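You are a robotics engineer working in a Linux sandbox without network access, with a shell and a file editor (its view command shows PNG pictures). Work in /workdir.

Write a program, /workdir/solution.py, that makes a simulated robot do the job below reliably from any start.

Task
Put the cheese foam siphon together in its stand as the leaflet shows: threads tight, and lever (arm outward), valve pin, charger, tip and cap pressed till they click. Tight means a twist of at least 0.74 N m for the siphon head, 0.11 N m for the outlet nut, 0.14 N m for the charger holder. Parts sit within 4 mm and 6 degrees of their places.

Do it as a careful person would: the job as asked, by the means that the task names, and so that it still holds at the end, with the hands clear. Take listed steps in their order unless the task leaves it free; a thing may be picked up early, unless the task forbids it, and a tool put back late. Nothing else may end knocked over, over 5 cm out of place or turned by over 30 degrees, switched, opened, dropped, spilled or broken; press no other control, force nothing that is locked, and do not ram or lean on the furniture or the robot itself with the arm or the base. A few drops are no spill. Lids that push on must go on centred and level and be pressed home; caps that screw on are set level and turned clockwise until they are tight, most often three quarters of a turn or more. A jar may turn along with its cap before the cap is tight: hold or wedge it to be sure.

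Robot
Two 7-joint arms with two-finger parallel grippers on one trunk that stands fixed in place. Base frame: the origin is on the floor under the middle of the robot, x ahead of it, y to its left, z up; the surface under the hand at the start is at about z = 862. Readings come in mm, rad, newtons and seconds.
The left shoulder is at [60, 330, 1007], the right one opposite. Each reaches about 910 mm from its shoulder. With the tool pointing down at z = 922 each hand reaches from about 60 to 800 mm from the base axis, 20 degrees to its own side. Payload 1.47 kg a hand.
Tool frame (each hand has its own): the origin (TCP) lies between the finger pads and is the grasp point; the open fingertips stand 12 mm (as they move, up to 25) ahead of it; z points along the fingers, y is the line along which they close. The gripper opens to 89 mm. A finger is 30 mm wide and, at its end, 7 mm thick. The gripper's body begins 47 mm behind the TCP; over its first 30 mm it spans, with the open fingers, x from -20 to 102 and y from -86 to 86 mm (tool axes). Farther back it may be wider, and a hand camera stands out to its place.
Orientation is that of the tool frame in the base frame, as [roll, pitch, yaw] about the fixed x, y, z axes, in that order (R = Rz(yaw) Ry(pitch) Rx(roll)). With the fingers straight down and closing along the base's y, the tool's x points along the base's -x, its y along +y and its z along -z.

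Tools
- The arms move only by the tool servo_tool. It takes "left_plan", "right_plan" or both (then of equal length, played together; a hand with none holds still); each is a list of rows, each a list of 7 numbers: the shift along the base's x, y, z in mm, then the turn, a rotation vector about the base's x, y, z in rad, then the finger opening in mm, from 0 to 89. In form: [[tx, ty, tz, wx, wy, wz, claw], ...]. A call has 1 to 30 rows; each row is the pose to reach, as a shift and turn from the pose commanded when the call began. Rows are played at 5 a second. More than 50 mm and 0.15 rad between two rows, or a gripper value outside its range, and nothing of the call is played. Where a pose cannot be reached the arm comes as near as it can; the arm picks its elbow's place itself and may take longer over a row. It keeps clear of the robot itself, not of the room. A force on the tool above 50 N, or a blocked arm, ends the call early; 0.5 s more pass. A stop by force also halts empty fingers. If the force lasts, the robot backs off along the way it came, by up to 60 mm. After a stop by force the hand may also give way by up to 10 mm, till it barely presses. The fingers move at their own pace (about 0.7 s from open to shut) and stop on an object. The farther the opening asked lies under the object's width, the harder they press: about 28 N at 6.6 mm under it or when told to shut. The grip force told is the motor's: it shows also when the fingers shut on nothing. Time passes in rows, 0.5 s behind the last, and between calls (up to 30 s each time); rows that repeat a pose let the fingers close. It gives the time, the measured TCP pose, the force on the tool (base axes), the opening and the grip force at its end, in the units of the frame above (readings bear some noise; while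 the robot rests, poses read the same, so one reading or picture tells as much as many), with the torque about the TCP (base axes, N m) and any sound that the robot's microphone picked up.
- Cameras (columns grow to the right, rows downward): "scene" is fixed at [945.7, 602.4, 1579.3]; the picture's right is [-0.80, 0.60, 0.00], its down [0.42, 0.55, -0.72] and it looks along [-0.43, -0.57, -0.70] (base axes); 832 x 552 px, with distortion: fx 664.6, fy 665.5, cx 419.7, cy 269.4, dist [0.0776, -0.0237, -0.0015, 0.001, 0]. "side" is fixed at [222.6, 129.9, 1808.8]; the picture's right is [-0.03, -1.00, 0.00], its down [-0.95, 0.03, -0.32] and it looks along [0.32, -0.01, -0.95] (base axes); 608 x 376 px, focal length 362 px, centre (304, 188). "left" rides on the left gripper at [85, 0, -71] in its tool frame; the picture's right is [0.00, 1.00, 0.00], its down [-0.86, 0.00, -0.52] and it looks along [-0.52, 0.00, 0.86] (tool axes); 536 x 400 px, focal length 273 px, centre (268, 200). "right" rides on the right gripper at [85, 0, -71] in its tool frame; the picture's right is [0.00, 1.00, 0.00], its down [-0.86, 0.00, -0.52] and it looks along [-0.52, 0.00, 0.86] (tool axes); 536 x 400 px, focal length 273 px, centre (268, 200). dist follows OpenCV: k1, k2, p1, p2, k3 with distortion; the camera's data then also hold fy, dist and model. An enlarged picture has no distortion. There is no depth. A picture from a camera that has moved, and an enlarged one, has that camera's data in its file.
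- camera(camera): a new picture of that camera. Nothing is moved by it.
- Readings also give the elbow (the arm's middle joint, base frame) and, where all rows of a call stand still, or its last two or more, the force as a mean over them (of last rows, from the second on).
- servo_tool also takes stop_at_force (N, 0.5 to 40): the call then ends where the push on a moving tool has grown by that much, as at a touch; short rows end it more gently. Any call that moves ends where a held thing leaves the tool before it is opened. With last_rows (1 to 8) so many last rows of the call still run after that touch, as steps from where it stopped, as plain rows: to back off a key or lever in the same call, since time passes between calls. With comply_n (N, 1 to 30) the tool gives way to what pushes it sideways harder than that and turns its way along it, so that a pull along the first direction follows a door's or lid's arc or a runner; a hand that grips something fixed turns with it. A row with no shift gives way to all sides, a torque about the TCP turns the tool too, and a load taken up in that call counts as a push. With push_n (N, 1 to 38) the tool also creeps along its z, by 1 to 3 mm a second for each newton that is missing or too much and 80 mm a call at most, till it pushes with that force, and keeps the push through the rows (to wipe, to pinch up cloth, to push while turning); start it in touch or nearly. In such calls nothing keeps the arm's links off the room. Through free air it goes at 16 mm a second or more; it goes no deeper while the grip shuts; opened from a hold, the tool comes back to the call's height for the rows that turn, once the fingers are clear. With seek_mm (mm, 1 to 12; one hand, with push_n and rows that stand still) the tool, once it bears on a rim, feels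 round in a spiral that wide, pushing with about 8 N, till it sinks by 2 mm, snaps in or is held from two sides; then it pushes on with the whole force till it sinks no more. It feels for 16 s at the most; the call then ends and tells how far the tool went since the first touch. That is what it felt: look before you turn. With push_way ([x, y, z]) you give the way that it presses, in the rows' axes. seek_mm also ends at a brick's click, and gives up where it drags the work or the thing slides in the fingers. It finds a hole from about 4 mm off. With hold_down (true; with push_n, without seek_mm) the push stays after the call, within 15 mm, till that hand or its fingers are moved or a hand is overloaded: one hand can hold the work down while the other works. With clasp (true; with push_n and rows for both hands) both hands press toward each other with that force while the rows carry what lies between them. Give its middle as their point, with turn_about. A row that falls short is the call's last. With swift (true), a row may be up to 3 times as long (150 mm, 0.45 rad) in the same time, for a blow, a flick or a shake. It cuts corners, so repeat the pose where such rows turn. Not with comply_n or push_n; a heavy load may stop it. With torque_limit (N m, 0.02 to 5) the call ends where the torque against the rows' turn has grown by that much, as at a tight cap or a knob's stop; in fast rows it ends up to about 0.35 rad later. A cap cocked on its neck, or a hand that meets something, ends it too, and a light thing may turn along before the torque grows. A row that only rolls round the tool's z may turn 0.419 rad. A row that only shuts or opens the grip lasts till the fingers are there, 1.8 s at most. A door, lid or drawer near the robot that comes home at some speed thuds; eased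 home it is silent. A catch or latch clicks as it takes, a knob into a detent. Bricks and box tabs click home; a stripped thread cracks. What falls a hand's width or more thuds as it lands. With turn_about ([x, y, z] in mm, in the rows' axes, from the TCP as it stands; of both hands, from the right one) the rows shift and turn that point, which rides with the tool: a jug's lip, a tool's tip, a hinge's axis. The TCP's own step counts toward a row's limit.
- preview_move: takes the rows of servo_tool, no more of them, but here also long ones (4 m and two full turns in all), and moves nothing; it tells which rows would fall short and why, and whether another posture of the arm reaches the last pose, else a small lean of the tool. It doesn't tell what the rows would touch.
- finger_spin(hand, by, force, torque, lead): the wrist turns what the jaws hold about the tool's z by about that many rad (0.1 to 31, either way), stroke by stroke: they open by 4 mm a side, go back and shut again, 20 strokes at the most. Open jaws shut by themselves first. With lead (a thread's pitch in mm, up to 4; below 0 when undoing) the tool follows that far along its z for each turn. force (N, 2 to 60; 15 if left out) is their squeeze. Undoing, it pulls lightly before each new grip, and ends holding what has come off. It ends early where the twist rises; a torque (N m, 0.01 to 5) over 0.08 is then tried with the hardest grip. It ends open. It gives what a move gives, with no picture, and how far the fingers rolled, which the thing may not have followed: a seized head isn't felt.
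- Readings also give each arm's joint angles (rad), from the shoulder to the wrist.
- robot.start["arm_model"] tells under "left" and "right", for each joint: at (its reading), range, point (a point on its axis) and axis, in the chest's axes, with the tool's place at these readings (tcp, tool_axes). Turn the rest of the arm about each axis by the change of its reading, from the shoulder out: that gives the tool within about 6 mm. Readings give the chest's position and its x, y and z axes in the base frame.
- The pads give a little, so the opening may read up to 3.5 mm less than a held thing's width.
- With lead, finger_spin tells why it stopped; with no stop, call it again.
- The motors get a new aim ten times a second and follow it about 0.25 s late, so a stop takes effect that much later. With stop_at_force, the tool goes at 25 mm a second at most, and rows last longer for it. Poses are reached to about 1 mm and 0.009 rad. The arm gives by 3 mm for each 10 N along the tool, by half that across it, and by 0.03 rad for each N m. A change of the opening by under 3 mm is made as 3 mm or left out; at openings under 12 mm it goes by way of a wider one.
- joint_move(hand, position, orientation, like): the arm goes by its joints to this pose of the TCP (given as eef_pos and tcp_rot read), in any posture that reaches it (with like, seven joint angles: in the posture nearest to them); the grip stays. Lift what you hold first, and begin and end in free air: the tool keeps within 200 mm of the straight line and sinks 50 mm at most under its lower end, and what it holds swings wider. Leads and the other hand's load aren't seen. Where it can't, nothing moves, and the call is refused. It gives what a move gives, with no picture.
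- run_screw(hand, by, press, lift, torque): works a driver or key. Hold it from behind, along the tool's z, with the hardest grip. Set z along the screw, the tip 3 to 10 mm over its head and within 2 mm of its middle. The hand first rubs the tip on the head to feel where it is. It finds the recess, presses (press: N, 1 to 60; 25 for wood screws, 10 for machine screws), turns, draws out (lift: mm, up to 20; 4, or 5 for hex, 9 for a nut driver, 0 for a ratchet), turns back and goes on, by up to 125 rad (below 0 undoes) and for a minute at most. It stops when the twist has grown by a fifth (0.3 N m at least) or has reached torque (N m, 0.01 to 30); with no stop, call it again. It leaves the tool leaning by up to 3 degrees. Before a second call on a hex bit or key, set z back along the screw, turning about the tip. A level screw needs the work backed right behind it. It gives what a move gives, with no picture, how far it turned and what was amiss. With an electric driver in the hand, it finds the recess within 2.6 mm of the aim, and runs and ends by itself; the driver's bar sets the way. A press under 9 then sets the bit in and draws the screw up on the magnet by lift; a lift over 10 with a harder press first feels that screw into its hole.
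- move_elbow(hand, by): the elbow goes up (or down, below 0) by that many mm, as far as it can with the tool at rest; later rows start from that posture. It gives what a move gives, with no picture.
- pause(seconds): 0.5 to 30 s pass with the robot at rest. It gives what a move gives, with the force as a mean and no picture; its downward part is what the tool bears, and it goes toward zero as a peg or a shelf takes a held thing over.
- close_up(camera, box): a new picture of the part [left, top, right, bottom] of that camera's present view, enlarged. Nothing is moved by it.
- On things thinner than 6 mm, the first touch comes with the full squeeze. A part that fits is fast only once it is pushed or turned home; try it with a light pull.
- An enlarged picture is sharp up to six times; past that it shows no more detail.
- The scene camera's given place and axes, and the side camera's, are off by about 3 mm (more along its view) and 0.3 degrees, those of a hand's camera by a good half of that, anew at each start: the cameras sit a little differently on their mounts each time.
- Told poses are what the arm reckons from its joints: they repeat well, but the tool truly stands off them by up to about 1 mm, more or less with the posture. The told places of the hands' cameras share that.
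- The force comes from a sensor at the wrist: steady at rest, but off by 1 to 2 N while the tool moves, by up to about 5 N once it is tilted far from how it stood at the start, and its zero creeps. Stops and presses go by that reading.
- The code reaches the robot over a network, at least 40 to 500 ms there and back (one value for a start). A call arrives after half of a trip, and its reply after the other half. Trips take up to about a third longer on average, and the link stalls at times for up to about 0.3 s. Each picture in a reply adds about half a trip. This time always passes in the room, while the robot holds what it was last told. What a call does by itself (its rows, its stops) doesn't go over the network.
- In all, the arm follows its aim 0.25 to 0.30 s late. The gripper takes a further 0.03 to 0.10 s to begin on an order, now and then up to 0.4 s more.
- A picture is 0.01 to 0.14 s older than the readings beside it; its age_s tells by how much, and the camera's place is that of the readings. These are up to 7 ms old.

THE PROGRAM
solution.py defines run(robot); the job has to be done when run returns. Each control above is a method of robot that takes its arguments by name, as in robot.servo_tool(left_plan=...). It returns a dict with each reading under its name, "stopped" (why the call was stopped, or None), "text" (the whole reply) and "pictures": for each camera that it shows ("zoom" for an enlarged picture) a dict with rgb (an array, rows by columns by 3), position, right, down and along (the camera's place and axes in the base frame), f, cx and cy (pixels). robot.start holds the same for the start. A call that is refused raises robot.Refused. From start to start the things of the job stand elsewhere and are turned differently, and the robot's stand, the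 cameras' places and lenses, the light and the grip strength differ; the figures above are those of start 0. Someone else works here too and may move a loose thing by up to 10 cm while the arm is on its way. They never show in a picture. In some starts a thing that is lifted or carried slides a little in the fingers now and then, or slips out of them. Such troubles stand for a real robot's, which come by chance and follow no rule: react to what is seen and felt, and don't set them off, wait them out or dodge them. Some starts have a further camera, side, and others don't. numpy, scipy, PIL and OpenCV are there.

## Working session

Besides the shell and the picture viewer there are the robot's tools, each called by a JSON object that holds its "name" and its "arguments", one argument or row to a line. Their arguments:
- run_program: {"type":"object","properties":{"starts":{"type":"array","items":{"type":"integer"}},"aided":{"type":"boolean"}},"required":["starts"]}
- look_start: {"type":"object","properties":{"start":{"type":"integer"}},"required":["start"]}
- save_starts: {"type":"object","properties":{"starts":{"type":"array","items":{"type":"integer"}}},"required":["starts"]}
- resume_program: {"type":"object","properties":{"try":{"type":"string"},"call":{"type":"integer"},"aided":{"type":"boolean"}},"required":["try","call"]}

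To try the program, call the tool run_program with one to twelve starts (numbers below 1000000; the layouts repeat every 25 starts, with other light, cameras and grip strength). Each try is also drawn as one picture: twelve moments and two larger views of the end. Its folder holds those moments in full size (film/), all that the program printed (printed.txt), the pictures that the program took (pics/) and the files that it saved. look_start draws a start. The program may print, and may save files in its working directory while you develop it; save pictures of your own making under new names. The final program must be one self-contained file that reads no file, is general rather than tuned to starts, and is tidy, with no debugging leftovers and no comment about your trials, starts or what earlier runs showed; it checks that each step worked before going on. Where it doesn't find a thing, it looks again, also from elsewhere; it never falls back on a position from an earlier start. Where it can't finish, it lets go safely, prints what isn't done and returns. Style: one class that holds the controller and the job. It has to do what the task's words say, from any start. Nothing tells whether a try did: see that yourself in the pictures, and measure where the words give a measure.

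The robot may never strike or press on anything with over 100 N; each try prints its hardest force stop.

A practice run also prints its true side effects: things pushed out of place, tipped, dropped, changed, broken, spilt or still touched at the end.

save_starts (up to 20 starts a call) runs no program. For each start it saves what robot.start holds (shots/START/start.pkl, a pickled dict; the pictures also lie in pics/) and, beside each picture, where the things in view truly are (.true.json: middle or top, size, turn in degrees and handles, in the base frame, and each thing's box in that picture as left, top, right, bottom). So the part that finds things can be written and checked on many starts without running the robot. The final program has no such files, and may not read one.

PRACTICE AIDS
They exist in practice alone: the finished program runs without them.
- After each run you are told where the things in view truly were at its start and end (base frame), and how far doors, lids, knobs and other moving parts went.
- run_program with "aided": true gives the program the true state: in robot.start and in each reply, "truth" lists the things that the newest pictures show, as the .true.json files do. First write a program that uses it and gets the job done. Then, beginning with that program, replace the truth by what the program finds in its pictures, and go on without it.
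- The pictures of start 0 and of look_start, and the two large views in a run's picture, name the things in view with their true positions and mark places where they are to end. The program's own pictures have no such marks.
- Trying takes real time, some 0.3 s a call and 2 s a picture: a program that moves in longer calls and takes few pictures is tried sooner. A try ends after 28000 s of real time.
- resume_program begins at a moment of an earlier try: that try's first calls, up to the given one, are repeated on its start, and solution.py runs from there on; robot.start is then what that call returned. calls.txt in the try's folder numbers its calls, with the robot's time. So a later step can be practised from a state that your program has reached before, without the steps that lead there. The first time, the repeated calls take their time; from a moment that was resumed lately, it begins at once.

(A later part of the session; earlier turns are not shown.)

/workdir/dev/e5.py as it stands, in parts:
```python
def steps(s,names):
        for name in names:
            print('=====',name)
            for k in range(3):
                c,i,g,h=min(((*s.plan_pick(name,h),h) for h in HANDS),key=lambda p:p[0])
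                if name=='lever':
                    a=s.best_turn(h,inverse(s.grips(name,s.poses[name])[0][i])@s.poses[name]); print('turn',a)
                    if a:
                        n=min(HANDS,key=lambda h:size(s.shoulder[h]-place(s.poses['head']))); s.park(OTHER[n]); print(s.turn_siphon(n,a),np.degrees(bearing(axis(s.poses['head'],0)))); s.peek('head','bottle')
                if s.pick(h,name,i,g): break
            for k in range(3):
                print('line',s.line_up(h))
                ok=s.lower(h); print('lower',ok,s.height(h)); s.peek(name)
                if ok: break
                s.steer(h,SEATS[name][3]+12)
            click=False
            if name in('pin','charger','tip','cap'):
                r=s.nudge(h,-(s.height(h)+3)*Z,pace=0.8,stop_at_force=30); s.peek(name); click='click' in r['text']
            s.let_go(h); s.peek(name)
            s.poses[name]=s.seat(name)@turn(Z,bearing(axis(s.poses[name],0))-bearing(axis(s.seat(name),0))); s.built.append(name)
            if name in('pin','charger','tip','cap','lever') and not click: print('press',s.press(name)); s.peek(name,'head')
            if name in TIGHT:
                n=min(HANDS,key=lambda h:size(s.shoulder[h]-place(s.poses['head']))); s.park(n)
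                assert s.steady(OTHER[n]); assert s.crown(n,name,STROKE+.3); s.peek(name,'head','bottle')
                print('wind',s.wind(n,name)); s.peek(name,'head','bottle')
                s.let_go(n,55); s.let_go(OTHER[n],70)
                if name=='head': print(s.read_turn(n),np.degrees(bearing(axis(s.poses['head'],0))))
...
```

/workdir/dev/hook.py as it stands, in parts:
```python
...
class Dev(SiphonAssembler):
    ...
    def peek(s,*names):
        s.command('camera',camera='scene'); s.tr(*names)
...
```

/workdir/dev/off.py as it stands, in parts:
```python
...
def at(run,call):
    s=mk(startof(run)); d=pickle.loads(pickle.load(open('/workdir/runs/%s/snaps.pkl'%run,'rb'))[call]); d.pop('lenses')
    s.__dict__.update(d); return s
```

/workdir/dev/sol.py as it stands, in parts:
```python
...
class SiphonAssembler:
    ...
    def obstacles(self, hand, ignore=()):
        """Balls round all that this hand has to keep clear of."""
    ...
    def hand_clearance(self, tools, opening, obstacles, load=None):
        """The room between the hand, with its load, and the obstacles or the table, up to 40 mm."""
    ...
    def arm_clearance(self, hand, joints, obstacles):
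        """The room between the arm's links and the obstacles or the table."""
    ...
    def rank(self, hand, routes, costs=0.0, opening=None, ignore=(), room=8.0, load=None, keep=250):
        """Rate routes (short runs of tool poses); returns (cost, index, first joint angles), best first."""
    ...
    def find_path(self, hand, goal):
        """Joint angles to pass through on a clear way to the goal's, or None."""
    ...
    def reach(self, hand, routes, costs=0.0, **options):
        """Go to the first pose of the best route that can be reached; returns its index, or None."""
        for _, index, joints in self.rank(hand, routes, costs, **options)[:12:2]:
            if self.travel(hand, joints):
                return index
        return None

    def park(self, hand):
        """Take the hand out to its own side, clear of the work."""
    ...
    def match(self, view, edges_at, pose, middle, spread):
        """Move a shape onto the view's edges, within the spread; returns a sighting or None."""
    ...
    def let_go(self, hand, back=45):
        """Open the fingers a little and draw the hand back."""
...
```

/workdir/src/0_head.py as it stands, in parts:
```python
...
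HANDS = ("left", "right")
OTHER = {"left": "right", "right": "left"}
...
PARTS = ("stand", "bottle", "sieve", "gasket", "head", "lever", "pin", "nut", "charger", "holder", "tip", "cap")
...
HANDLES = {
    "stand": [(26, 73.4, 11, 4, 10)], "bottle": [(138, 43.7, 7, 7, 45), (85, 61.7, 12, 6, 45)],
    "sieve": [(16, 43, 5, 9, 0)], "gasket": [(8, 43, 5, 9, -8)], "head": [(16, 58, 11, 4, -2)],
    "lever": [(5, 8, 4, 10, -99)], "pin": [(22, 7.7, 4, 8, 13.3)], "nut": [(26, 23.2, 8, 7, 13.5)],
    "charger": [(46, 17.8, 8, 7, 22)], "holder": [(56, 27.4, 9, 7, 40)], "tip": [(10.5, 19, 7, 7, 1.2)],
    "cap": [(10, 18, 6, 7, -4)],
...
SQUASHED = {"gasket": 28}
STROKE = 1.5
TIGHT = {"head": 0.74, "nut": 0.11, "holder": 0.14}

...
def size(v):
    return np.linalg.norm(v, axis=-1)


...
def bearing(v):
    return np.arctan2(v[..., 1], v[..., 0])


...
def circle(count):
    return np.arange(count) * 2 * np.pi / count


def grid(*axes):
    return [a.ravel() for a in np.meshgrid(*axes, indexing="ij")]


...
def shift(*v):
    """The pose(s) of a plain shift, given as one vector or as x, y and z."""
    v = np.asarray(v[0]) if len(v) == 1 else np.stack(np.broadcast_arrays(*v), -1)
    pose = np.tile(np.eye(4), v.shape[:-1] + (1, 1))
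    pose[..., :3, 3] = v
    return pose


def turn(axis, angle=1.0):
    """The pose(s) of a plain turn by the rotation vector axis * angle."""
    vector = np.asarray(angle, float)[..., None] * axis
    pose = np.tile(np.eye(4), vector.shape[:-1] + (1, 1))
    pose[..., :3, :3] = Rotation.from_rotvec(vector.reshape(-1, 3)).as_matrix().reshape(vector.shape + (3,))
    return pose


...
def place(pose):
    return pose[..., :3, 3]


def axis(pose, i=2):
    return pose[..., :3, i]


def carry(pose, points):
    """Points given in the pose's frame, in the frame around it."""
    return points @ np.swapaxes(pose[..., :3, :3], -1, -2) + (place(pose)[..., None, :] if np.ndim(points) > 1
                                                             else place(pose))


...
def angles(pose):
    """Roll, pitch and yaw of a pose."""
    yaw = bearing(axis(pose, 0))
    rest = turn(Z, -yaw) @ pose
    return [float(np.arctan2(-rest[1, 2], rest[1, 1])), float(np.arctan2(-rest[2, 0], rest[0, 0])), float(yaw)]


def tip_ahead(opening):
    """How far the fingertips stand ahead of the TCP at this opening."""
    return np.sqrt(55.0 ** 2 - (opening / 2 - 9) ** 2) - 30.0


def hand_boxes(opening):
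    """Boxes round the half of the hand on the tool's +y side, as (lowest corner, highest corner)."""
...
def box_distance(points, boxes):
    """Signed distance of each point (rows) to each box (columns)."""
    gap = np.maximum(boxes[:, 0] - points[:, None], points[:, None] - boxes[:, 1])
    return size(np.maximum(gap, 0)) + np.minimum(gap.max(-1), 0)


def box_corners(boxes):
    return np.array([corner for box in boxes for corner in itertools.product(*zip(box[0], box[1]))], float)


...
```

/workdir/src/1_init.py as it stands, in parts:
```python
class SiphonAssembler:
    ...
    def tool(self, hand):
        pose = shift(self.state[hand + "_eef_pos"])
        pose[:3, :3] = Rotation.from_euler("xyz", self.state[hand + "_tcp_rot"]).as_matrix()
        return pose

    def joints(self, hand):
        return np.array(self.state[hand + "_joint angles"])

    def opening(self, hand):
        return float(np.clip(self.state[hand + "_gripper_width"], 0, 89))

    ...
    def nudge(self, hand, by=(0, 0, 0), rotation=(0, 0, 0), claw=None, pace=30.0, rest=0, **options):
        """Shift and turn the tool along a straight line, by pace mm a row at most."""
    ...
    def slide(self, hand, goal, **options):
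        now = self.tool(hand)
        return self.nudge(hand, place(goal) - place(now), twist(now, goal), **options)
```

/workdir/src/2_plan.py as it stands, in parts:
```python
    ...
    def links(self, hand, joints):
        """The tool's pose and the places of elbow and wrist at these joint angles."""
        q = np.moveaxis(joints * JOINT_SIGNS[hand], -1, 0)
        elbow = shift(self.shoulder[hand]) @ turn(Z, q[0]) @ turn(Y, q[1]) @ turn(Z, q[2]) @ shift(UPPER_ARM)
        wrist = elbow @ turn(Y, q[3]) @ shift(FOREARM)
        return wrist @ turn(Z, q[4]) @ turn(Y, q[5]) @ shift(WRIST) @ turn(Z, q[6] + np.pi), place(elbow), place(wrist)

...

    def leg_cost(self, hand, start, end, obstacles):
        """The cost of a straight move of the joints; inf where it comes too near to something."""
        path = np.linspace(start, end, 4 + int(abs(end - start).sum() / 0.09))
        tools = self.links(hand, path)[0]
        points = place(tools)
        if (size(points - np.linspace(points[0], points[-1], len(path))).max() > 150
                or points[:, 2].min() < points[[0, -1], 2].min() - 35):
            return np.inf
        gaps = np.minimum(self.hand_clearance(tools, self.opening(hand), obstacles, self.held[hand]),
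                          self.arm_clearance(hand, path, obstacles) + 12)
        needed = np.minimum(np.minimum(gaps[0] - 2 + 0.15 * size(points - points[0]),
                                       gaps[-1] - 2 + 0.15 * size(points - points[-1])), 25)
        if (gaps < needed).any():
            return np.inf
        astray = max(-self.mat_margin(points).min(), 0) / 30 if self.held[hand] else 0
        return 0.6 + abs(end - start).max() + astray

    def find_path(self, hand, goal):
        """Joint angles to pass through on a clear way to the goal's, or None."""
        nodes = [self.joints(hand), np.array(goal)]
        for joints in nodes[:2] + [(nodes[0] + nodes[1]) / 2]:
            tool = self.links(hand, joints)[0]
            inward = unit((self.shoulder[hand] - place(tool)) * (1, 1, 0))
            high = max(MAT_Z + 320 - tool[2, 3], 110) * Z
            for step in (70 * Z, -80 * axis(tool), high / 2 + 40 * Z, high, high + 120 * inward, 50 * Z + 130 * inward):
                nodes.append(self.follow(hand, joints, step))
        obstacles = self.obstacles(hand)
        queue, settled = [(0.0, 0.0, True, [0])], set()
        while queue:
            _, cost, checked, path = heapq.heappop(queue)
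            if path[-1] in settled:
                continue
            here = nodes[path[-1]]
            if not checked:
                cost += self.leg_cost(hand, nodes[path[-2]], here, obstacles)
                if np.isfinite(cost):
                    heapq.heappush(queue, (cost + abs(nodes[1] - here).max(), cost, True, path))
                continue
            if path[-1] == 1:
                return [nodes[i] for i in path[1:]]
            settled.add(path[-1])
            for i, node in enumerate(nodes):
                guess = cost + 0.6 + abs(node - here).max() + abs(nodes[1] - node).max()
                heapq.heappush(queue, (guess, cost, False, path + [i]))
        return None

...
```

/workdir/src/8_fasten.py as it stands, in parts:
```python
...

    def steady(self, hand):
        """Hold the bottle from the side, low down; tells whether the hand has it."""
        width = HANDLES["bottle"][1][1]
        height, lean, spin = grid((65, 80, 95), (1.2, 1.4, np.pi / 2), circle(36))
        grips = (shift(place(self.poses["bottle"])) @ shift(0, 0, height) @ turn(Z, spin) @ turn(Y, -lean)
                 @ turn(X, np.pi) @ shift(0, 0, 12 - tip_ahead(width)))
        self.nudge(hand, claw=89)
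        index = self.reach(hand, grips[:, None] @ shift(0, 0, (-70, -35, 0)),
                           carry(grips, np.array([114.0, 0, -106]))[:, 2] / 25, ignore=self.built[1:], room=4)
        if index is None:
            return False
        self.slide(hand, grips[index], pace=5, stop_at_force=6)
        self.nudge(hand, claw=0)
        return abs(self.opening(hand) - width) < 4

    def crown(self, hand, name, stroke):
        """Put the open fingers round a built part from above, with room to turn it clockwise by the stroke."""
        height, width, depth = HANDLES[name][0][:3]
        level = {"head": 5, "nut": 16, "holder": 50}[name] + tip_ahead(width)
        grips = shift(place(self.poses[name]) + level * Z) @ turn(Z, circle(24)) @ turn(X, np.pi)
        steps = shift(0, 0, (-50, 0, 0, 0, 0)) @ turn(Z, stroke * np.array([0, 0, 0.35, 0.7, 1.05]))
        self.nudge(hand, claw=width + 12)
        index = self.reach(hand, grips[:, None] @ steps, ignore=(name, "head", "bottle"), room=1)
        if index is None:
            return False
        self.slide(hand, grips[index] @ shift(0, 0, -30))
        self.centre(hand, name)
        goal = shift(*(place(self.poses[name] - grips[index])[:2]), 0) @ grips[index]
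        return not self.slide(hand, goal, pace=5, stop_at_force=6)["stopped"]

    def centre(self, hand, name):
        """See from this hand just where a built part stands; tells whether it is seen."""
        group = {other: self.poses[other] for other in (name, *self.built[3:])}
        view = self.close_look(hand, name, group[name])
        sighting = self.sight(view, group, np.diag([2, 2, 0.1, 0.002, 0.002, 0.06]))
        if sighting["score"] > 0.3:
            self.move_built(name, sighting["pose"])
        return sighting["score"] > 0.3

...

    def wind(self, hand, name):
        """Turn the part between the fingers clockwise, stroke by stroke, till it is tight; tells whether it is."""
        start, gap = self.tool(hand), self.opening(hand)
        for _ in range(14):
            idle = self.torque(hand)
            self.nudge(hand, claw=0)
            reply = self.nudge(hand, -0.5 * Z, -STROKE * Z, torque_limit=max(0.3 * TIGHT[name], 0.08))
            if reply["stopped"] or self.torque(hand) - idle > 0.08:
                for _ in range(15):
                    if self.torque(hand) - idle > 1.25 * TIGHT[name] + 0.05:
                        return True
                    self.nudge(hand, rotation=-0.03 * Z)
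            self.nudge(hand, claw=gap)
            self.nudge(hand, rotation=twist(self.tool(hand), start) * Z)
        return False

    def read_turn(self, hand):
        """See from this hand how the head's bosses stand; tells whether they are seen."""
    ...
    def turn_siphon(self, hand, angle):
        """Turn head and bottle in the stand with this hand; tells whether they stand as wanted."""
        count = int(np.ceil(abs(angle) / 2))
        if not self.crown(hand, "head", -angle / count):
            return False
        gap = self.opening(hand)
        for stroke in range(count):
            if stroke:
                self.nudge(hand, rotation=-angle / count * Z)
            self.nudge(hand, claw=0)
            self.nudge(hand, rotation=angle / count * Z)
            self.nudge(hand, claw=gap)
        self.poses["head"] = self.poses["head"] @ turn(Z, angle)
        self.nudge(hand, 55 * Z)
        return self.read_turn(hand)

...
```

{"name": "run_program", "arguments": {
  "starts": [3,1,12],
  "aided": true
}}

```text
start 3: the program ran to its end; ended at 258 s after 180 calls; force stops 1, the hardest at 50 N; side effects: siphon bottle is still touched; picture: runs/012_start3/film.png
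truly, at the start (base frame, mm): siphon stand middle [503.0, 63.0, 881.0], turned 111.0 degrees; siphon bottle middle [565.0, -77.0, 934.0], turned 71.0 degrees; neck sieve middle [578.0, 165.0, 871.0], turned -133.0 degrees; head gasket middle [374.0, -37.0, 867.0], turned 50.0 degrees; siphon head middle [700.0, 145.0, 884.0], turned 45.0 degrees; siphon lever middle [247.0, -206.0, 868.0], turned 152.0 degrees; brass valve pin middle [644.0, -13.0, 866.0], turned -33.0 degrees; outlet nut middle [311.0, -69.0, 873.0], turned 178.0 degrees; gas charger middle [298.0, -184.0, 871.0], turned -56.0 degrees; charger holder middle [478.0, -269.0, 875.0], turned -14.0 degrees; foam tip middle [515.0, -165.0, 871.0], turned 167.0 degrees; tip cap middle [341.0, -146.0, 871.0], turned -33.0 degrees; small drying block middle [379.0, -220.0, 878.0], turned -139.0 degrees; leaflet middle [683.0, -328.0, 983.0], turned -133.0 degrees
truly, at the end (base frame, mm): siphon stand middle [476.0, -16.0, 881.0], turned 110.0 degrees; siphon bottle middle [476.0, -16.0, 942.0], turned 85.0 degrees; neck sieve middle [477.0, -17.0, 1010.0], turned -148.0 degrees; head gasket middle [478.0, -17.0, 1018.0], turned 47.0 degrees; siphon head middle [476.0, -16.0, 1032.0], turned 16.0 degrees; siphon lever middle [247.0, -206.0, 868.0], turned 152.0 degrees; brass valve pin middle [644.0, -13.0, 866.0], turned -33.0 degrees; outlet nut middle [311.0, -69.0, 873.0], turned 178.0 degrees; gas charger middle [298.0, -184.0, 871.0], turned -56.0 degrees; charger holder middle [478.0, -269.0, 875.0], turned -14.0 degrees; foam tip middle [515.0, -165.0, 871.0], turned 167.0 degrees; tip cap middle [341.0, -146.0, 871.0], turned -33.0 degrees; small drying block middle [379.0, -220.0, 878.0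], turned -139.0 degrees; leaflet middle [683.0, -328.0, 983.0], turned -133.0 degrees
                  ~~~~~~~^^^^^^^^^^^^^^^^^^
AssertionError
real 313 s, in calls 271 s, pictures 51

start 1: the program ran to its end; ended at 385 s after 220 calls; force stops 0; side effects: siphon bottle is still touched; picture: runs/012_start1/film.png
truly, at the start (base frame, mm): siphon stand middle [523.0, -28.0, 881.0], turned -135.0 degrees; siphon bottle middle [590.0, -129.0, 934.0], turned 140.0 degrees; neck sieve middle [671.0, 19.0, 871.0], turned -21.0 degrees; head gasket middle [570.0, 215.0, 867.0], turned 143.0 degrees; siphon head middle [754.0, 66.0, 884.0], turned 24.0 degrees; siphon lever middle [253.0, -174.0, 868.0], turned 90.0 degrees; brass valve pin middle [310.0, -59.0, 866.0], turned 68.0 degrees; outlet nut middle [449.0, 38.0, 873.0], turned 1.0 degrees; gas charger middle [638.0, -57.0, 871.0], turned 71.0 degrees; charger holder middle [308.0, -282.0, 875.0], turned 134.0 degrees; foam tip middle [329.0, -119.0, 871.0], turned -144.0 degrees; tip cap middle [385.0, 50.0, 871.0], turned 79.0 degrees; small drying block middle [441.0, -228.0, 878.0], turned -135.0 degrees; leaflet middle [704.0, -309.0, 983.0], turned -141.0 degrees
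truly, at the end (base frame, mm): siphon stand middle [523.0, -28.0, 881.0], turned -135.0 degrees; siphon bottle middle [522.0, -28.0, 943.0], turned 147.0 degrees; neck sieve middle [522.0, -28.0, 1010.0], turned -10.0 degrees; head gasket middle [522.0, -28.0, 1018.0], turned 109.0 degrees; siphon head middle [522.0, -28.0, 1032.0], turned 11.0 degrees; siphon lever middle [253.0, -174.0, 868.0], turned 90.0 degrees; brass valve pin middle [310.0, -59.0, 866.0], turned 68.0 degrees; outlet nut middle [449.0, 38.0, 873.0], turned 1.0 degrees; gas charger middle [638.0, -57.0, 871.0], turned 71.0 degrees; charger holder middle [308.0, -282.0, 875.0], turned 134.0 degrees; foam tip middle [329.0, -119.0, 871.0], turned -144.0 degrees; tip cap middle [385.0, 50.0, 871.0], turned 79.0 degrees; small drying block middle [441.0, -228.0, 878.0], turned -135.0 degrees; leaflet middle [704.0, -309.0, 983.0], turned -141.0 degrees
                  ~~~~~~~^^^^^^^^^^^^^^^^^^
AssertionError
real 458 s, in calls 394 s, pictures 64

start 12: the program ran to its end; ended at 277 s after 218 calls; force stops 0; side effects: siphon bottle is still touched; picture: runs/012_start12/film.png
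truly, at the start (base frame, mm): siphon stand middle [466.0, -16.0, 881.0], turned 128.0 degrees; siphon bottle middle [793.0, 115.0, 934.0], turned 70.0 degrees; neck sieve middle [558.0, 59.0, 871.0], turned 176.0 degrees; head gasket middle [720.0, 197.0, 867.0], turned 120.0 degrees; siphon head middle [659.0, 52.0, 884.0], turned 132.0 degrees; siphon lever middle [672.0, -196.0, 868.0], turned -99.0 degrees; brass valve pin middle [626.0, -136.0, 866.0], turned 138.0 degrees; outlet nut middle [723.0, -45.0, 873.0], turned 27.0 degrees; gas charger middle [620.0, -53.0, 871.0], turned -55.0 degrees; charger holder middle [356.0, -114.0, 875.0], turned 53.0 degrees; foam tip middle [522.0, -107.0, 871.0], turned -4.0 degrees; tip cap middle [421.0, -216.0, 871.0], turned -58.0 degrees; small drying block middle [511.0, -228.0, 878.0], turned -135.0 degrees
truly, at the end (base frame, mm): siphon stand middle [466.0, -16.0, 881.0], turned 128.0 degrees; siphon bottle middle [466.0, -15.0, 943.0], turned 8.0 degrees; neck sieve middle [466.0, -16.0, 1010.0], turned 160.0 degrees; head gasket middle [466.0, -15.0, 1018.0], turned 94.0 degrees; siphon head middle [466.0, -15.0, 1032.0], turned 119.0 degrees; siphon lever middle [672.0, -196.0, 868.0], turned -99.0 degrees; brass valve pin middle [626.0, -136.0, 866.0], turned 138.0 degrees; outlet nut middle [723.0, -45.0, 873.0], turned 27.0 degrees; gas charger middle [620.0, -53.0, 871.0], turned -55.0 degrees; charger holder middle [356.0, -114.0, 875.0], turned 53.0 degrees; foam tip middle [522.0, -107.0, 871.0], turned -4.0 degrees; tip cap middle [421.0, -216.0, 871.0], turned -58.0 degrees; small drying block middle [511.0, -228.0, 878.0], turned -135.0 degrees; leaflet middle [748.0, -337.0, 983.0], turned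 -134.0 degrees
                  ~~~~~~~^^^^^^^^^^^^^^^^^^
AssertionError
real 359 s, in calls 295 s, pictures 73
```

```bash
cd /workdir && for n in 3 1 12; do echo "--- $n"; grep -v '^ *$' runs/012_start$n/printed.txt | tr -s ' ' | cut -c1-330 | tail -15 | grep -v 'File\|Traceb\|~~~'; done; grep -h 'REFUSED\|DEV' runs/012*/printed.txt | cut -c1-200
```

```text
--- 3
#175 t248 steady<steps l 0,0,0 r0.00 c89 -> 480.3,-4.1,1080.6 F 0.4,0.1,0 M 0,0.06,-0.02 w88.6 g0 (1s) stops so far: 1, the hardest at 50 N
#176 t250 steady<steps l jm [ 477. 19. 1182.] q [ 0.3 0.4 0.1 1.1 0.7 2. -1.5] stops so far: 1, the hardest at 50 N
#177 t252 steady<steps l jm [515. 50. 949.] q [ 0.1 0.6 0. 1.6 1.1 1.8 -2.4] stops so far: 1, the hardest at 50 N
#178 t255 steady<steps l -34.7,-59.6,-11.9 r0.00 c89 stop=6 -> 480.6,-10.5,937.2 F -0.1,0.6,0.1 M -0.01,-0.01,0.04 w88.6 g0 (3s) stops so far: 1, the hardest at 50 N
#179 t257 steady<steps l 0,0,0 r0.00 c0 -> 480.2,-9.5,937 F -0.2,0.8,0.1 M -0.01,-0.01,0.06 w60.5 g28 (4s) stops so far: 1, the hardest at 50 N
#180 t258 crown<steps r 0,0,0 r0.00 c70 -> 367.4,-498.2,1156.7 F 0.8,0.3,-0.8 M -0.05,0.04,-0.05 w69.8 g0 (3s) stops so far: 1, the hardest at 50 N
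 steps(s,PARTS[len(s.built):])
 assert s.steady(OTHER[n]); assert s.crown(n,name,STROKE+.3); s.peek(name,'head','bottle')
AssertionError
real 313 s, in calls 271 s, pictures 51
--- 1
#208 t372 steady<steps l jm [ 400. 49. 1186.] q [ 0.6 -0.4 0.2 2. -0.3 1.2 -2.3] 
#209 t374 steady<steps l jm [435. 110. 999.] q [ 0. 0.2 -0.1 2.2 1.2 1.7 -2.4] 
#210 t377 steady<steps l jm [548. 44. 949.] q [ 0.1 0.6 -0. 1.7 1.3 1.6 -2.3] 
#211 t381 steady<steps l -24.6,-66,-12.1 r0.00 c89 stop=6 -> 523.7,-21.4,936.2 F 0.1,0,0.3 M 0.08,-0.02,-0.03 w88.8 g0 (3s)
#212 t383 steady<steps l 0,0,0 r0.00 c0 -> 524.2,-21.2,936.6 F 2.5,-2.3,0.2 M 0.04,-0.03,0 w60.4 g28 (5s)
#213 t385 crown<steps r 0,0,0 r0.00 c70 -> 367.3,-498.1,1157.4 F -0.6,-0.1,-0.4 M 0.02,-0.08,-0.01 w69.6 g0 (5s)
 steps(s,PARTS[len(s.built):])
 assert s.steady(OTHER[n]); assert s.crown(n,name,STROKE+.3); s.peek(name,'head','bottle')
AssertionError
real 458 s, in calls 394 s, pictures 64
--- 12
#208 t265 steady<steps l 0,0,0 r0.00 c89 -> 462.9,-12.7,1082.8 F -0.2,0.1,0 M 0,-0.02,0.02 w88.8 g0 (1s)
#209 t268 steady<steps l jm [ 461. 10. 1046.] q [ 0.4 0.5 0. 1.3 0.6 1.9 -1.1] 
#210 t270 steady<steps l jm [515. 43. 949.] q [ 0.1 0.8 0.1 1.4 1. 1.9 -2.3] 
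#211 t274 steady<steps l -44.7,-52.7,-11.5 r0.00 c89 stop=6 -> 470.9,-9.4,937.4 F -0.4,0.3,0.2 M -0.09,-0.04,0.07 w88.8 g0 (3s)
#212 t275 steady<steps l 0,0,0 r0.00 c0 -> 470.5,-9.5,937.6 F -1,0.5,1.1 M -0.01,-0.11,0.1 w61.6 g28 (3s)
#213 t276 crown<steps r 0,0,0 r0.00 c70 -> 367.4,-497.8,1156.5 F 0,0.3,0.4 M -0.05,0.02,0 w70 g0 (2s)
 steps(s,PARTS[len(s.built):])
 assert s.steady(OTHER[n]); assert s.crown(n,name,STROKE+.3); s.peek(name,'head','bottle')
AssertionError
real 359 s, in calls 295 s, pictures 73
#80 t142 observe<gather l jm [ 483.  -30. 1136.] q [ 0.3  0.   0.3  2.5 -0.2 -1.  -1.3] DEV 0.33
#122 REFUSED joint_move left [ 415.75  -39.47 1005.11] it found no way there; nothing moved
#123 REFUSED joint_move left [ 415.74  -39.52 1005.11] it found no way there; nothing moved
#123 REFUSED joint_move left [ 538.38 -107.02 1005.34] it found no way there; nothing moved
#154 REFUSED joint_move right [ 456.96   24.63 1021.02] it found no way there; nothing moved
#156 REFUSED joint_move right [ 456.87   23.69 1182.  ] it found no way there; nothing moved
#156 REFUSED joint_move right [ 456.87   23.69 1141.1 ] it found no way there; nothing moved
#159 REFUSED joint_move right [ 576.46  -68.93 1113.65] it found no way there; nothing moved
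#46 t60 calibrate<run r jm [435.   2. 999.] q [ 0.6  0.   0.3  1.9 -0.3  1.1 -1.7] DEV 0.27
#170 REFUSED joint_move right [ 387.77  -25.62 1182.  ] it found no way there; nothing moved
#170 REFUSED joint_move right [ 387.77  -25.62 1182.  ] it found no way there; nothing moved
#199 REFUSED joint_move right [ 507.07   27.23 1315.52] it found no way there; nothing moved
#199 REFUSED joint_move right [ 407.25   14.65 1123.13] it found no way there; nothing moved
#199 REFUSED joint_move right [ 548.27   29.34 1192.02] it found no way there; nothing moved
#31 t39 calibrate<run l jm [444. 142. 962.] q [ 0.2 -0.  -0.3  2.6 -1.6 -0.8  0. ] DEV 0.32
#100 t140 observe<gather l jm [588. 309. 849.] q [-0.3  0.2  0.4  2.1  0.3  0.9 -1.2] DEV 0.33 stops so far: 1, the hardest at 50 N stopped (left hand): the force on the tool passed its limit at 50 N 
#103 t147 observe<gather l jm [ 467.   88. 1006.] q [-1.4  1.4  1.5  2.7 -0.8 -0.1 -1.6] DEV 0.99 stops so far: 1, the hardest at 50 N
```

```bash
cd /workdir && grep -n 'seen stand\|calib' runs/012_start3/printed.txt | grep -v jm | cut -c1-130; cat > tmp/q.py <<'E'
import sys,re; sys.path.insert(0,'dev')
from off import *
s=at('012_start12',213)
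grips=shift(place(s.poses['head'])+(5+tip_ahead(58))*Z)@turn(Z,circle(24))@turn(X,np.pi)
steps=shift(0,0,(-50,0,0,0,0))@turn(Z,1.8*np.array([0,0,.35,.7,1.05]))
print(s.hand_clearance(grips,70,s.obstacles('right',('head','bottle'))).round())
R=s.rank('right',grips[:,None]@steps,ignore=('head','bottle'),room=1); print(len(R))
for c,i,q in R[:12:2]: print(c,i,np.round(q,1),s.find_path('right',q))
print(s.held)
for run in('012_start1','012_start12','012_start3'):
  for l in open('runs/%s/printed.txt'%run):
    m=re.match(r'#(\d+) REFUSED joint_move (\w+)',l)
    m2=re.match(r'#(\d+) t\d+ \S+ (\w) jm',l)
    if m or m2:
        n=int((m or m2)[1]); h={'l':'left','r':'right'}[(m or m2)[2][0]]
        s=at(run,n-1); s.mat=shift(0,0,0); ob=s.obstacles(h,tuple(s.poses))
        g=s.hand_clearance(s.tool(h)[None],s.opening(h),ob)[0]; a=s.arm_clearance(h,s.joints(h)[None],ob)[0]
        if m or g<30 and place(s.tool(h))[2]>950: print(run,n,h,'REF' if m else 'ok','start gap %.0f arm %.0f'%(g,a),place(s.tool(h)),place(s.tool(OTHER[h])),l[l.index('['):l.index(']')+1])
E
python3 tmp/q.py
```

```text
3:   seen stand v7 worth 0.57 score 0.57 shown 1.00 [502.8  60.4 886.3] err [-0.2 -2.6  5.3] tilt 0/0
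21:   seen stand v24 worth 0.57 score 0.57 shown 1.00 [475.  -18.7 882.1] err [-1.  -2.7  1.1] tilt 0/0
23:   seen stand v25 worth 0.57 score 0.57 shown 0.99 [478.8 -15.9 880.2] err [ 2.8  0.1 -0.8] tilt 0/0
25:   seen stand v26 worth 0.51 score 0.51 shown 1.00 [475.9 -15.9 880.2] err [-0.1  0.1 -0.8] tilt 0/0
27:   seen stand v27 worth 0.62 score 0.62 shown 1.00 [479.3 -17.5 880.8] err [ 3.3 -1.5 -0.2] tilt 0/0
28:calib True [-1.93 -0.91 -0.56] err [ 1.1 -0.8  0. ] tilt 0/0
31:   seen stand v28 worth 0.58 score 0.58 shown 1.00 [478.6 -16.2 884.9] err [ 2.6 -0.2  3.9] tilt 0/0
33:   seen stand v29 worth 0.51 score 0.51 shown 1.00 [473.7 -17.3 882.8] err [-2.3 -1.3  1.8] tilt 0/0
36:   seen stand v30 worth 0.55 score 0.55 shown 1.00 [475.2 -19.1 885.4] err [-0.8 -3.1  4.4] tilt 0/0
39:   seen stand v31 worth 0.59 score 0.59 shown 1.00 [473.6 -19.8 884.7] err [-2.4 -3.8  3.7] tilt 0/0
40:calib True [-2.09  1.53  3.57] err [ 0.6 -1.4 -0. ] tilt 0/0
[-4.  7. 14. 14. 14. 13.  4. -7. -9. -9. -9. -9. -4.  7. 14. 14. 14. 13.  4. -7. -9. -9. -9. -9.]
0
{'left': None, 'right': None}
012_start1 81 left ok start gap -1 arm 98 [ 482.6  -29.8 1136.4] [ 518.3  -33.5 1001.8] [ 332.   58. 1027.]
012_start1 122 left REF start gap -29 arm 44 [324.5 156.5 848.3] [ 517.5  -30.6 1061.1] [ 415.75  -39.47 1005.11]
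012_start1 123 left REF start gap 40 arm 88 [357.  130.7 924.3] [ 517.5  -30.8 1061.3] [ 415.74  -39.52 1005.11]
012_start1 123 left REF start gap 40 arm 88 [357.  130.7 924.3] [ 517.5  -30.8 1061.3] [ 538.38 -107.02 1005.34]
012_start1 152 right ok start gap -33 arm 1 [ 367.4  -54.3 1182.2] [ 522.2  -28.  1057.4] [ 360.  -62. 1071.]
012_start1 154 right REF start gap -5 arm -48 [ 456.6   24.7 1142.1] [ 522.2  -28.2 1057.5] [ 456.96   24.63 1021.02]
012_start1 154 right ok start gap -5 arm -48 [ 456.6   24.7 1142.1] [ 522.2  -28.2 1057.5] [ 457.   25. 1021.]
012_start1 156 right REF start gap 36 arm 34 [ 456.5   24.4 1020.4] [ 522.1  -28.2 1057.3] [ 456.87   23.69 1182.  ]
012_start1 156 right REF start gap 36 arm 34 [ 456.5   24.4 1020.4] [ 522.1  -28.2 1057.3] [ 456.87   23.69 1141.1 ]
012_start1 157 right ok start gap -5 arm -44 [ 457.5   23.5 1141.7] [ 522.2  -28.4 1057.5] [ 360.  -63. 1070.]
012_start1 159 right REF start gap -32 arm 1 [ 367.7  -56.4 1182.2] [ 522.2  -28.3 1057.4] [ 576.46  -68.93 1113.65]
012_start1 159 right ok start gap -32 arm 1 [ 367.7  -56.4 1182.2] [ 522.2  -28.3 1057.4] [221. -92. 997.]
012_start12 127 right ok start gap 25 arm 83 [ 282.7  -78.1 1181.5] [ 465.4  -15.  1062.8] [ 362.   11. 1182.]
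012_start12 128 right ok start gap -54 arm -22 [ 362.1   11.6 1181.9] [ 465.6  -14.9 1063. ] [ 362.   11. 1006.]
012_start12 169 right ok start gap 1 arm 94 [ 359.5  -26.9 1137. ] [ 464.3  -17.1 1058. ] [390. -33. 862.]
012_start12 170 right REF start gap -7 arm 64 [387.3 -25.4 870.1] [ 463.8  -16.9 1058.3] [ 387.77  -25.62 1182.  ]
012_start12 170 right REF start gap -7 arm 64 [387.3 -25.4 870.1] [ 463.8  -16.9 1058.3] [ 387.77  -25.62 1182.  ]
012_start12 199 right REF start gap 40 arm 120 [ 455.7 -123.9 1037.6] [ 462.1  -13.1 1061.8] [ 507.07   27.23 1315.52]
012_start12 199 right REF start gap 40 arm 120 [ 455.7 -123.9 1037.6] [ 462.1  -13.1 1061.8] [ 407.25   14.65 1123.13]
012_start12 199 right REF start gap 40 arm 120 [ 455.7 -123.9 1037.6] [ 462.1  -13.1 1061.8] [ 548.27   29.34 1192.02]
012_start3 81 left ok start gap 29 arm 93 [446.1  38.2 997.8] [ 479.1  -15.5 1070.4] [ 367.  498. 1157.]
012_start3 100 left ok start gap 29 arm 138 [ 484.8   89.4 1134.4] [ 471.3  -16.3 1060.8] [588. 309. 849.]
012_start3 161 right ok start gap -5 arm 94 [ 371.9  -27.4 1182.2] [ 478.8  -14.9 1061.9] [337. -38. 922.]
012_start3 173 right ok start gap -1 arm 93 [ 437.   -88.3 1117. ] [ 480.3   -4.2 1080.6] [ 572. -407. 1190.]
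```

```bash
cd /workdir && python3 - <<'E'
p='src/2_plan.py'; s=open(p).read()
s=s.replace('''        gaps = np.minimum(self.hand_clearance(tools, self.opening(hand), obstacles, self.held[hand]),
                          self.arm_clearance(hand, path, obstacles) + 12)
''','''        gaps = self.clearance(hand, path, obstacles)
''').replace('''    def leg_cost(self''','''    def clearance(self, hand, joints, obstacles):
        """The room round hand, load and arm at each set of joint angles."""
        return np.minimum(self.hand_clearance(self.links(hand, joints)[0], self.opening(hand), obstacles, self.held[hand]),
                          self.arm_clearance(hand, joints, obstacles) + 12)

    def leg_cost(self''').replace('''        obstacles = self.obstacles(hand)
        queue, settled''','''        obstacles = self.obstacles(hand)
        gaps = self.clearance(hand, np.array(nodes), obstacles)
        nodes = [node for i, node in enumerate(nodes) if i < 2 or gaps[i] > 18]
        queue, settled''')
open(p,'w').write(s)
p='src/8_fasten.py'; s=open(p).read()
s=s.replace('{"head": 5,','{"head": 14,')
open(p,'w').write(s)
E
dev/mk e5; cat > tmp/q.py <<'E'
import sys,re; sys.path.insert(0,'dev')
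from off import *
s=at('012_start12',213)
grips=shift(place(s.poses['head'])+(14+tip_ahead(58))*Z)@turn(Z,circle(24))@turn(X,np.pi)
steps=shift(0,0,(-50,0,0,0,0))@turn(Z,1.8*np.array([0,0,.35,.7,1.05]))
print(s.hand_clearance(grips,70,s.obstacles('right',('head','bottle'))).round())
R=s.rank('right',grips[:,None]@steps,ignore=('head','bottle'),room=1); print(len(R))
for c,i,q in R[:4:2]: print(c,i,np.round(q,1),s.find_path('right',q))
E
python3 tmp/q.py; python3 - <<'E'
p='/workdir/dev/e5.py'; s=open(p).read()
s=s.replace("assert s.steady(OTHER[n]); assert s.crown(n,name,STROKE+.3);","assert s.steady(OTHER[n]); assert s.crown(n,name,STROKE+.1);")
open(p,'w').write(s)
E
grep -n '===== head' -A3 runs/012_start12/printed.txt | cut -c1-100
```

```text
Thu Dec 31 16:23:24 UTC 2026
[-2.  5. 14. 14. 14. 12.  2. -2. -6. -9. -9. -6. -2.  5. 14. 14. 14. 12.  2. -2. -6. -9. -9. -6.]
0
147:===== head
148-#180 t224 park<pick r jm [ 367. -498. 1157.] q [-0.5 -0.8  0.   2.3  0.   1.1  0. ] 
149-#181 t225 pick<steps l 0,0,0 r0.00 c74 -> 465.8,-16.8,1088.8 F -0.3,0.1,-0.1 M 0,-0.03,0.01 w73.
150-#182 t226 pick<steps l jm [ 466.  -17. 1158.] q [ 0.7  0.3  0.   1.1 -0.   1.7 -0.3] 
```

```bash
cd /workdir && python3 - <<'E'
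p='src/8_fasten.py'; s=open(p).read()
i=s.index('    def steady'); j=s.index('    def centre')
s=s[:i]+'''    def holds_on_bottle(self, name):
        """Routes to hold the bottle from the side, and the options to rate them with."""
        height, lean, depth, spin = grid((58, 70, 82, 94), (1.25, 1.42, 1.57), (7, 12), circle(36))
        grips = (shift(place(self.poses["bottle"])) @ shift(0, 0, height) @ turn(Z, spin) @ turn(Y, -lean)
                 @ turn(X, np.pi) @ shift(0, 0, depth - tip_ahead(HANDLES["bottle"][1][1])))
        camera = carry(grips, box_corners(hand_boxes(0)[8:9])) - place(self.crowns(name)[0])
        swept = np.stack([0 * camera[..., 0], size(camera[..., :2]), -camera[..., 2]], -1).reshape(-1, 3)
        gaps = box_distance(swept, hand_boxes(HANDLES[name][0][1] + 10)).reshape(len(grips), -1).min(1)
        return grips[:, None] @ shift(0, 0, (-70, -35, 0)), {
            "costs": np.clip(6 - gaps, 0, 15) / 3 + 2 / depth, "opening": 89, "room": 4,
            "ignore": (*self.built[1:], *HANDS)}

    def steady(self, hand, name):
        """Hold the bottle while a part is screwed on; tells whether the hand has it."""
        routes, options = self.holds_on_bottle(name)
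        self.nudge(hand, claw=89)
        index = self.reach(hand, routes, **options)
        if index is None:
            return False
        self.slide(hand, routes[index, -1], pace=5, stop_at_force=6)
        self.nudge(hand, claw=0)
        return abs(self.opening(hand) - HANDLES["bottle"][1][1]) < 4

    def crowns(self, name):
        """Tool poses to turn a built part from above."""
        level = CROWN[name] + tip_ahead(HANDLES[name][0][1])
        return shift(place(self.poses[name]) + level * Z) @ turn(Z, circle(24)) @ turn(X, np.pi)

    def crown(self, hand, name, stroke):
        """Put the open fingers round a built part from above; returns how much of the stroke there is room for."""
        self.nudge(hand, claw=HANDLES[name][0][1] + 10)
        for angle in (stroke, stroke / 2):
            steps = shift(0, 0, (-50, 0, 0, 0, 0, 0)) @ turn(Z, -angle * np.array([0, 0, 0.25, 0.5, 0.75, 1.05]))
            index = self.reach(hand, self.crowns(name)[:, None] @ steps, ignore=(name, *PARTS[1:5]), room=-4)
            if index is not None:
                goal = self.crowns(name)[index]
                self.slide(hand, goal @ shift(0, 0, -30))
                self.centre(hand, name)
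                goal[:2, 3] = self.poses[name][:2, 3]
                return 0 if self.slide(hand, goal, pace=5, stop_at_force=6)["stopped"] else angle
        return 0

'''+s[j:]
s=s.replace('def wind(self, hand, name):','def wind(self, hand, name, stroke):').replace('-0.5 * Z, -STROKE * Z','0.3 * stroke * Z, stroke * Z')
i=s.index('        count = int(np.ceil(abs(angle) / 2))'); j=s.index('        gap = self.opening(hand)\n        for stroke')
s=s[:i]+'''        room = self.crown(hand, "head", angle / np.ceil(abs(angle) / 2))
        if not room:
            return False
        count = round(angle / room)
'''+s[j:]
open(p,'w').write(s)
p='src/0_head.py'; s=open(p).read()
s=s.replace('STROKE = 1.5\n','STROKE = -2.0\nCROWN = {"head": 14, "nut": 20, "holder": 54}\n')
open(p,'w').write(s)
p='dev/e5.py'; s=open(p).read()
i=s.index("            if name in TIGHT:"); j=s.index('def run')
s=s[:i]+'''            if name in TIGHT: scr(s,name)
def scr(s,name):
                routes,options=s.holds_on_bottle(name)
                n=min(HANDS,key=lambda h:min(s.rank(OTHER[h],routes,**options),default=[99])[0]+min(s.rank(h,shift(50*Z)@s.crowns(name),ignore=(*s.built,*HANDS)),default=[99])[0]); s.park(n)
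                assert s.steady(OTHER[n],name); st=s.crown(n,name,STROKE); assert st; s.peek(name,'head','bottle')
                print('wind',s.wind(n,name,st)); s.peek(name,'head','bottle')
                s.let_go(n,55); s.let_go(OTHER[n],70)
                if name=='head': print(s.read_turn(n),np.degrees(bearing(axis(s.poses['head'],0))))
'''+s[j:].replace("        steps(s,","        if len(s.built)==5: scr(s,'head')\n        steps(s,")
open(p,'w').write(s)
E
dev/mk e5 012_start12 207; cat > tmp/q.py <<'E'
import sys,re; sys.path.insert(0,'dev')
from off import *
for run,c in(('012_start12',207),('012_start1',206),('012_start3',174)):
  s=at(run,c); routes,o=s.holds_on_bottle('head'); G=np.column_stack(grid((58, 70, 82, 94), (1.25, 1.42, 1.57), (7, 12), circle(36)))
  for h in HANDS:
    R=s.rank(h,routes,**o); print(run,h,[(round(c,1),G[i],round(o['costs'][i],1)) for c,i,q in R[:1]])
E
python3 tmp/q.py
```

```text
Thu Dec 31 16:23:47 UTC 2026
012_start12 left [(np.float64(0.7), array([82.  ,  1.57, 12.  ,  4.01]), np.float64(0.2))]
012_start12 right [(np.float64(0.8), array([82.  ,  1.57, 12.  ,  5.76]), np.float64(0.2))]
012_start1 left [(np.float64(0.6), array([82.  ,  1.57, 12.  ,  4.36]), np.float64(0.2))]
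012_start1 right [(np.float64(1.0), array([82.  ,  1.57, 12.  ,  0.  ]), np.float64(0.2))]
012_start3 left [(np.float64(0.6), array([82.  ,  1.57, 12.  ,  4.19]), np.float64(0.2))]
012_start3 right [(np.float64(0.8), array([82.  ,  1.57, 12.  ,  5.76]), np.float64(0.2))]
```

{"name": "resume_program", "arguments": {
  "try": "012_start12",
  "call": 207,
  "aided": true
}}

```text
start 12: the program ran to its end; ended at 393 s after 74 calls; force stops 0; side effects: none; picture: runs/013_start12/film.png
truly, at the start (base frame, mm): siphon stand middle [466.0, -16.0, 881.0], turned 128.0 degrees; siphon bottle middle [793.0, 115.0, 934.0], turned 70.0 degrees; neck sieve middle [558.0, 59.0, 871.0], turned 176.0 degrees; head gasket middle [720.0, 197.0, 867.0], turned 120.0 degrees; siphon head middle [659.0, 52.0, 884.0], turned 132.0 degrees; siphon lever middle [672.0, -196.0, 868.0], turned -99.0 degrees; brass valve pin middle [626.0, -136.0, 866.0], turned 138.0 degrees; outlet nut middle [723.0, -45.0, 873.0], turned 27.0 degrees; gas charger middle [620.0, -53.0, 871.0], turned -55.0 degrees; charger holder middle [356.0, -114.0, 875.0], turned 53.0 degrees; foam tip middle [522.0, -107.0, 871.0], turned -4.0 degrees; tip cap middle [421.0, -216.0, 871.0], turned -58.0 degrees; small drying block middle [511.0, -228.0, 878.0], turned -135.0 degrees
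truly, at the end (base frame, mm): siphon stand middle [466.0, -16.0, 881.0], turned 128.0 degrees; siphon bottle middle [464.0, -15.0, 942.0], turned -6.0 degrees; neck sieve middle [465.0, -15.0, 1010.0], turned 144.0 degrees; head gasket middle [464.0, -14.0, 1018.0], turned 76.0 degrees; siphon head middle [464.0, -15.0, 1025.0], turned -80.0 degrees; siphon lever middle [672.0, -196.0, 868.0], turned -99.0 degrees; brass valve pin middle [626.0, -136.0, 866.0], turned 138.0 degrees; outlet nut middle [723.0, -45.0, 873.0], turned 27.0 degrees; gas charger middle [620.0, -53.0, 871.0], turned -55.0 degrees; charger holder middle [356.0, -114.0, 875.0], turned 53.0 degrees; foam tip middle [522.0, -107.0, 871.0], turned -4.0 degrees; tip cap middle [421.0, -216.0, 871.0], turned -58.0 degrees; small drying block middle [511.0, -228.0, 878.0], turned -135.0 degrees
,4,4)->(1,2160,newaxis,newaxis)  and requested shape (4,4)
real 386 s, in calls 382 s, pictures 75
```

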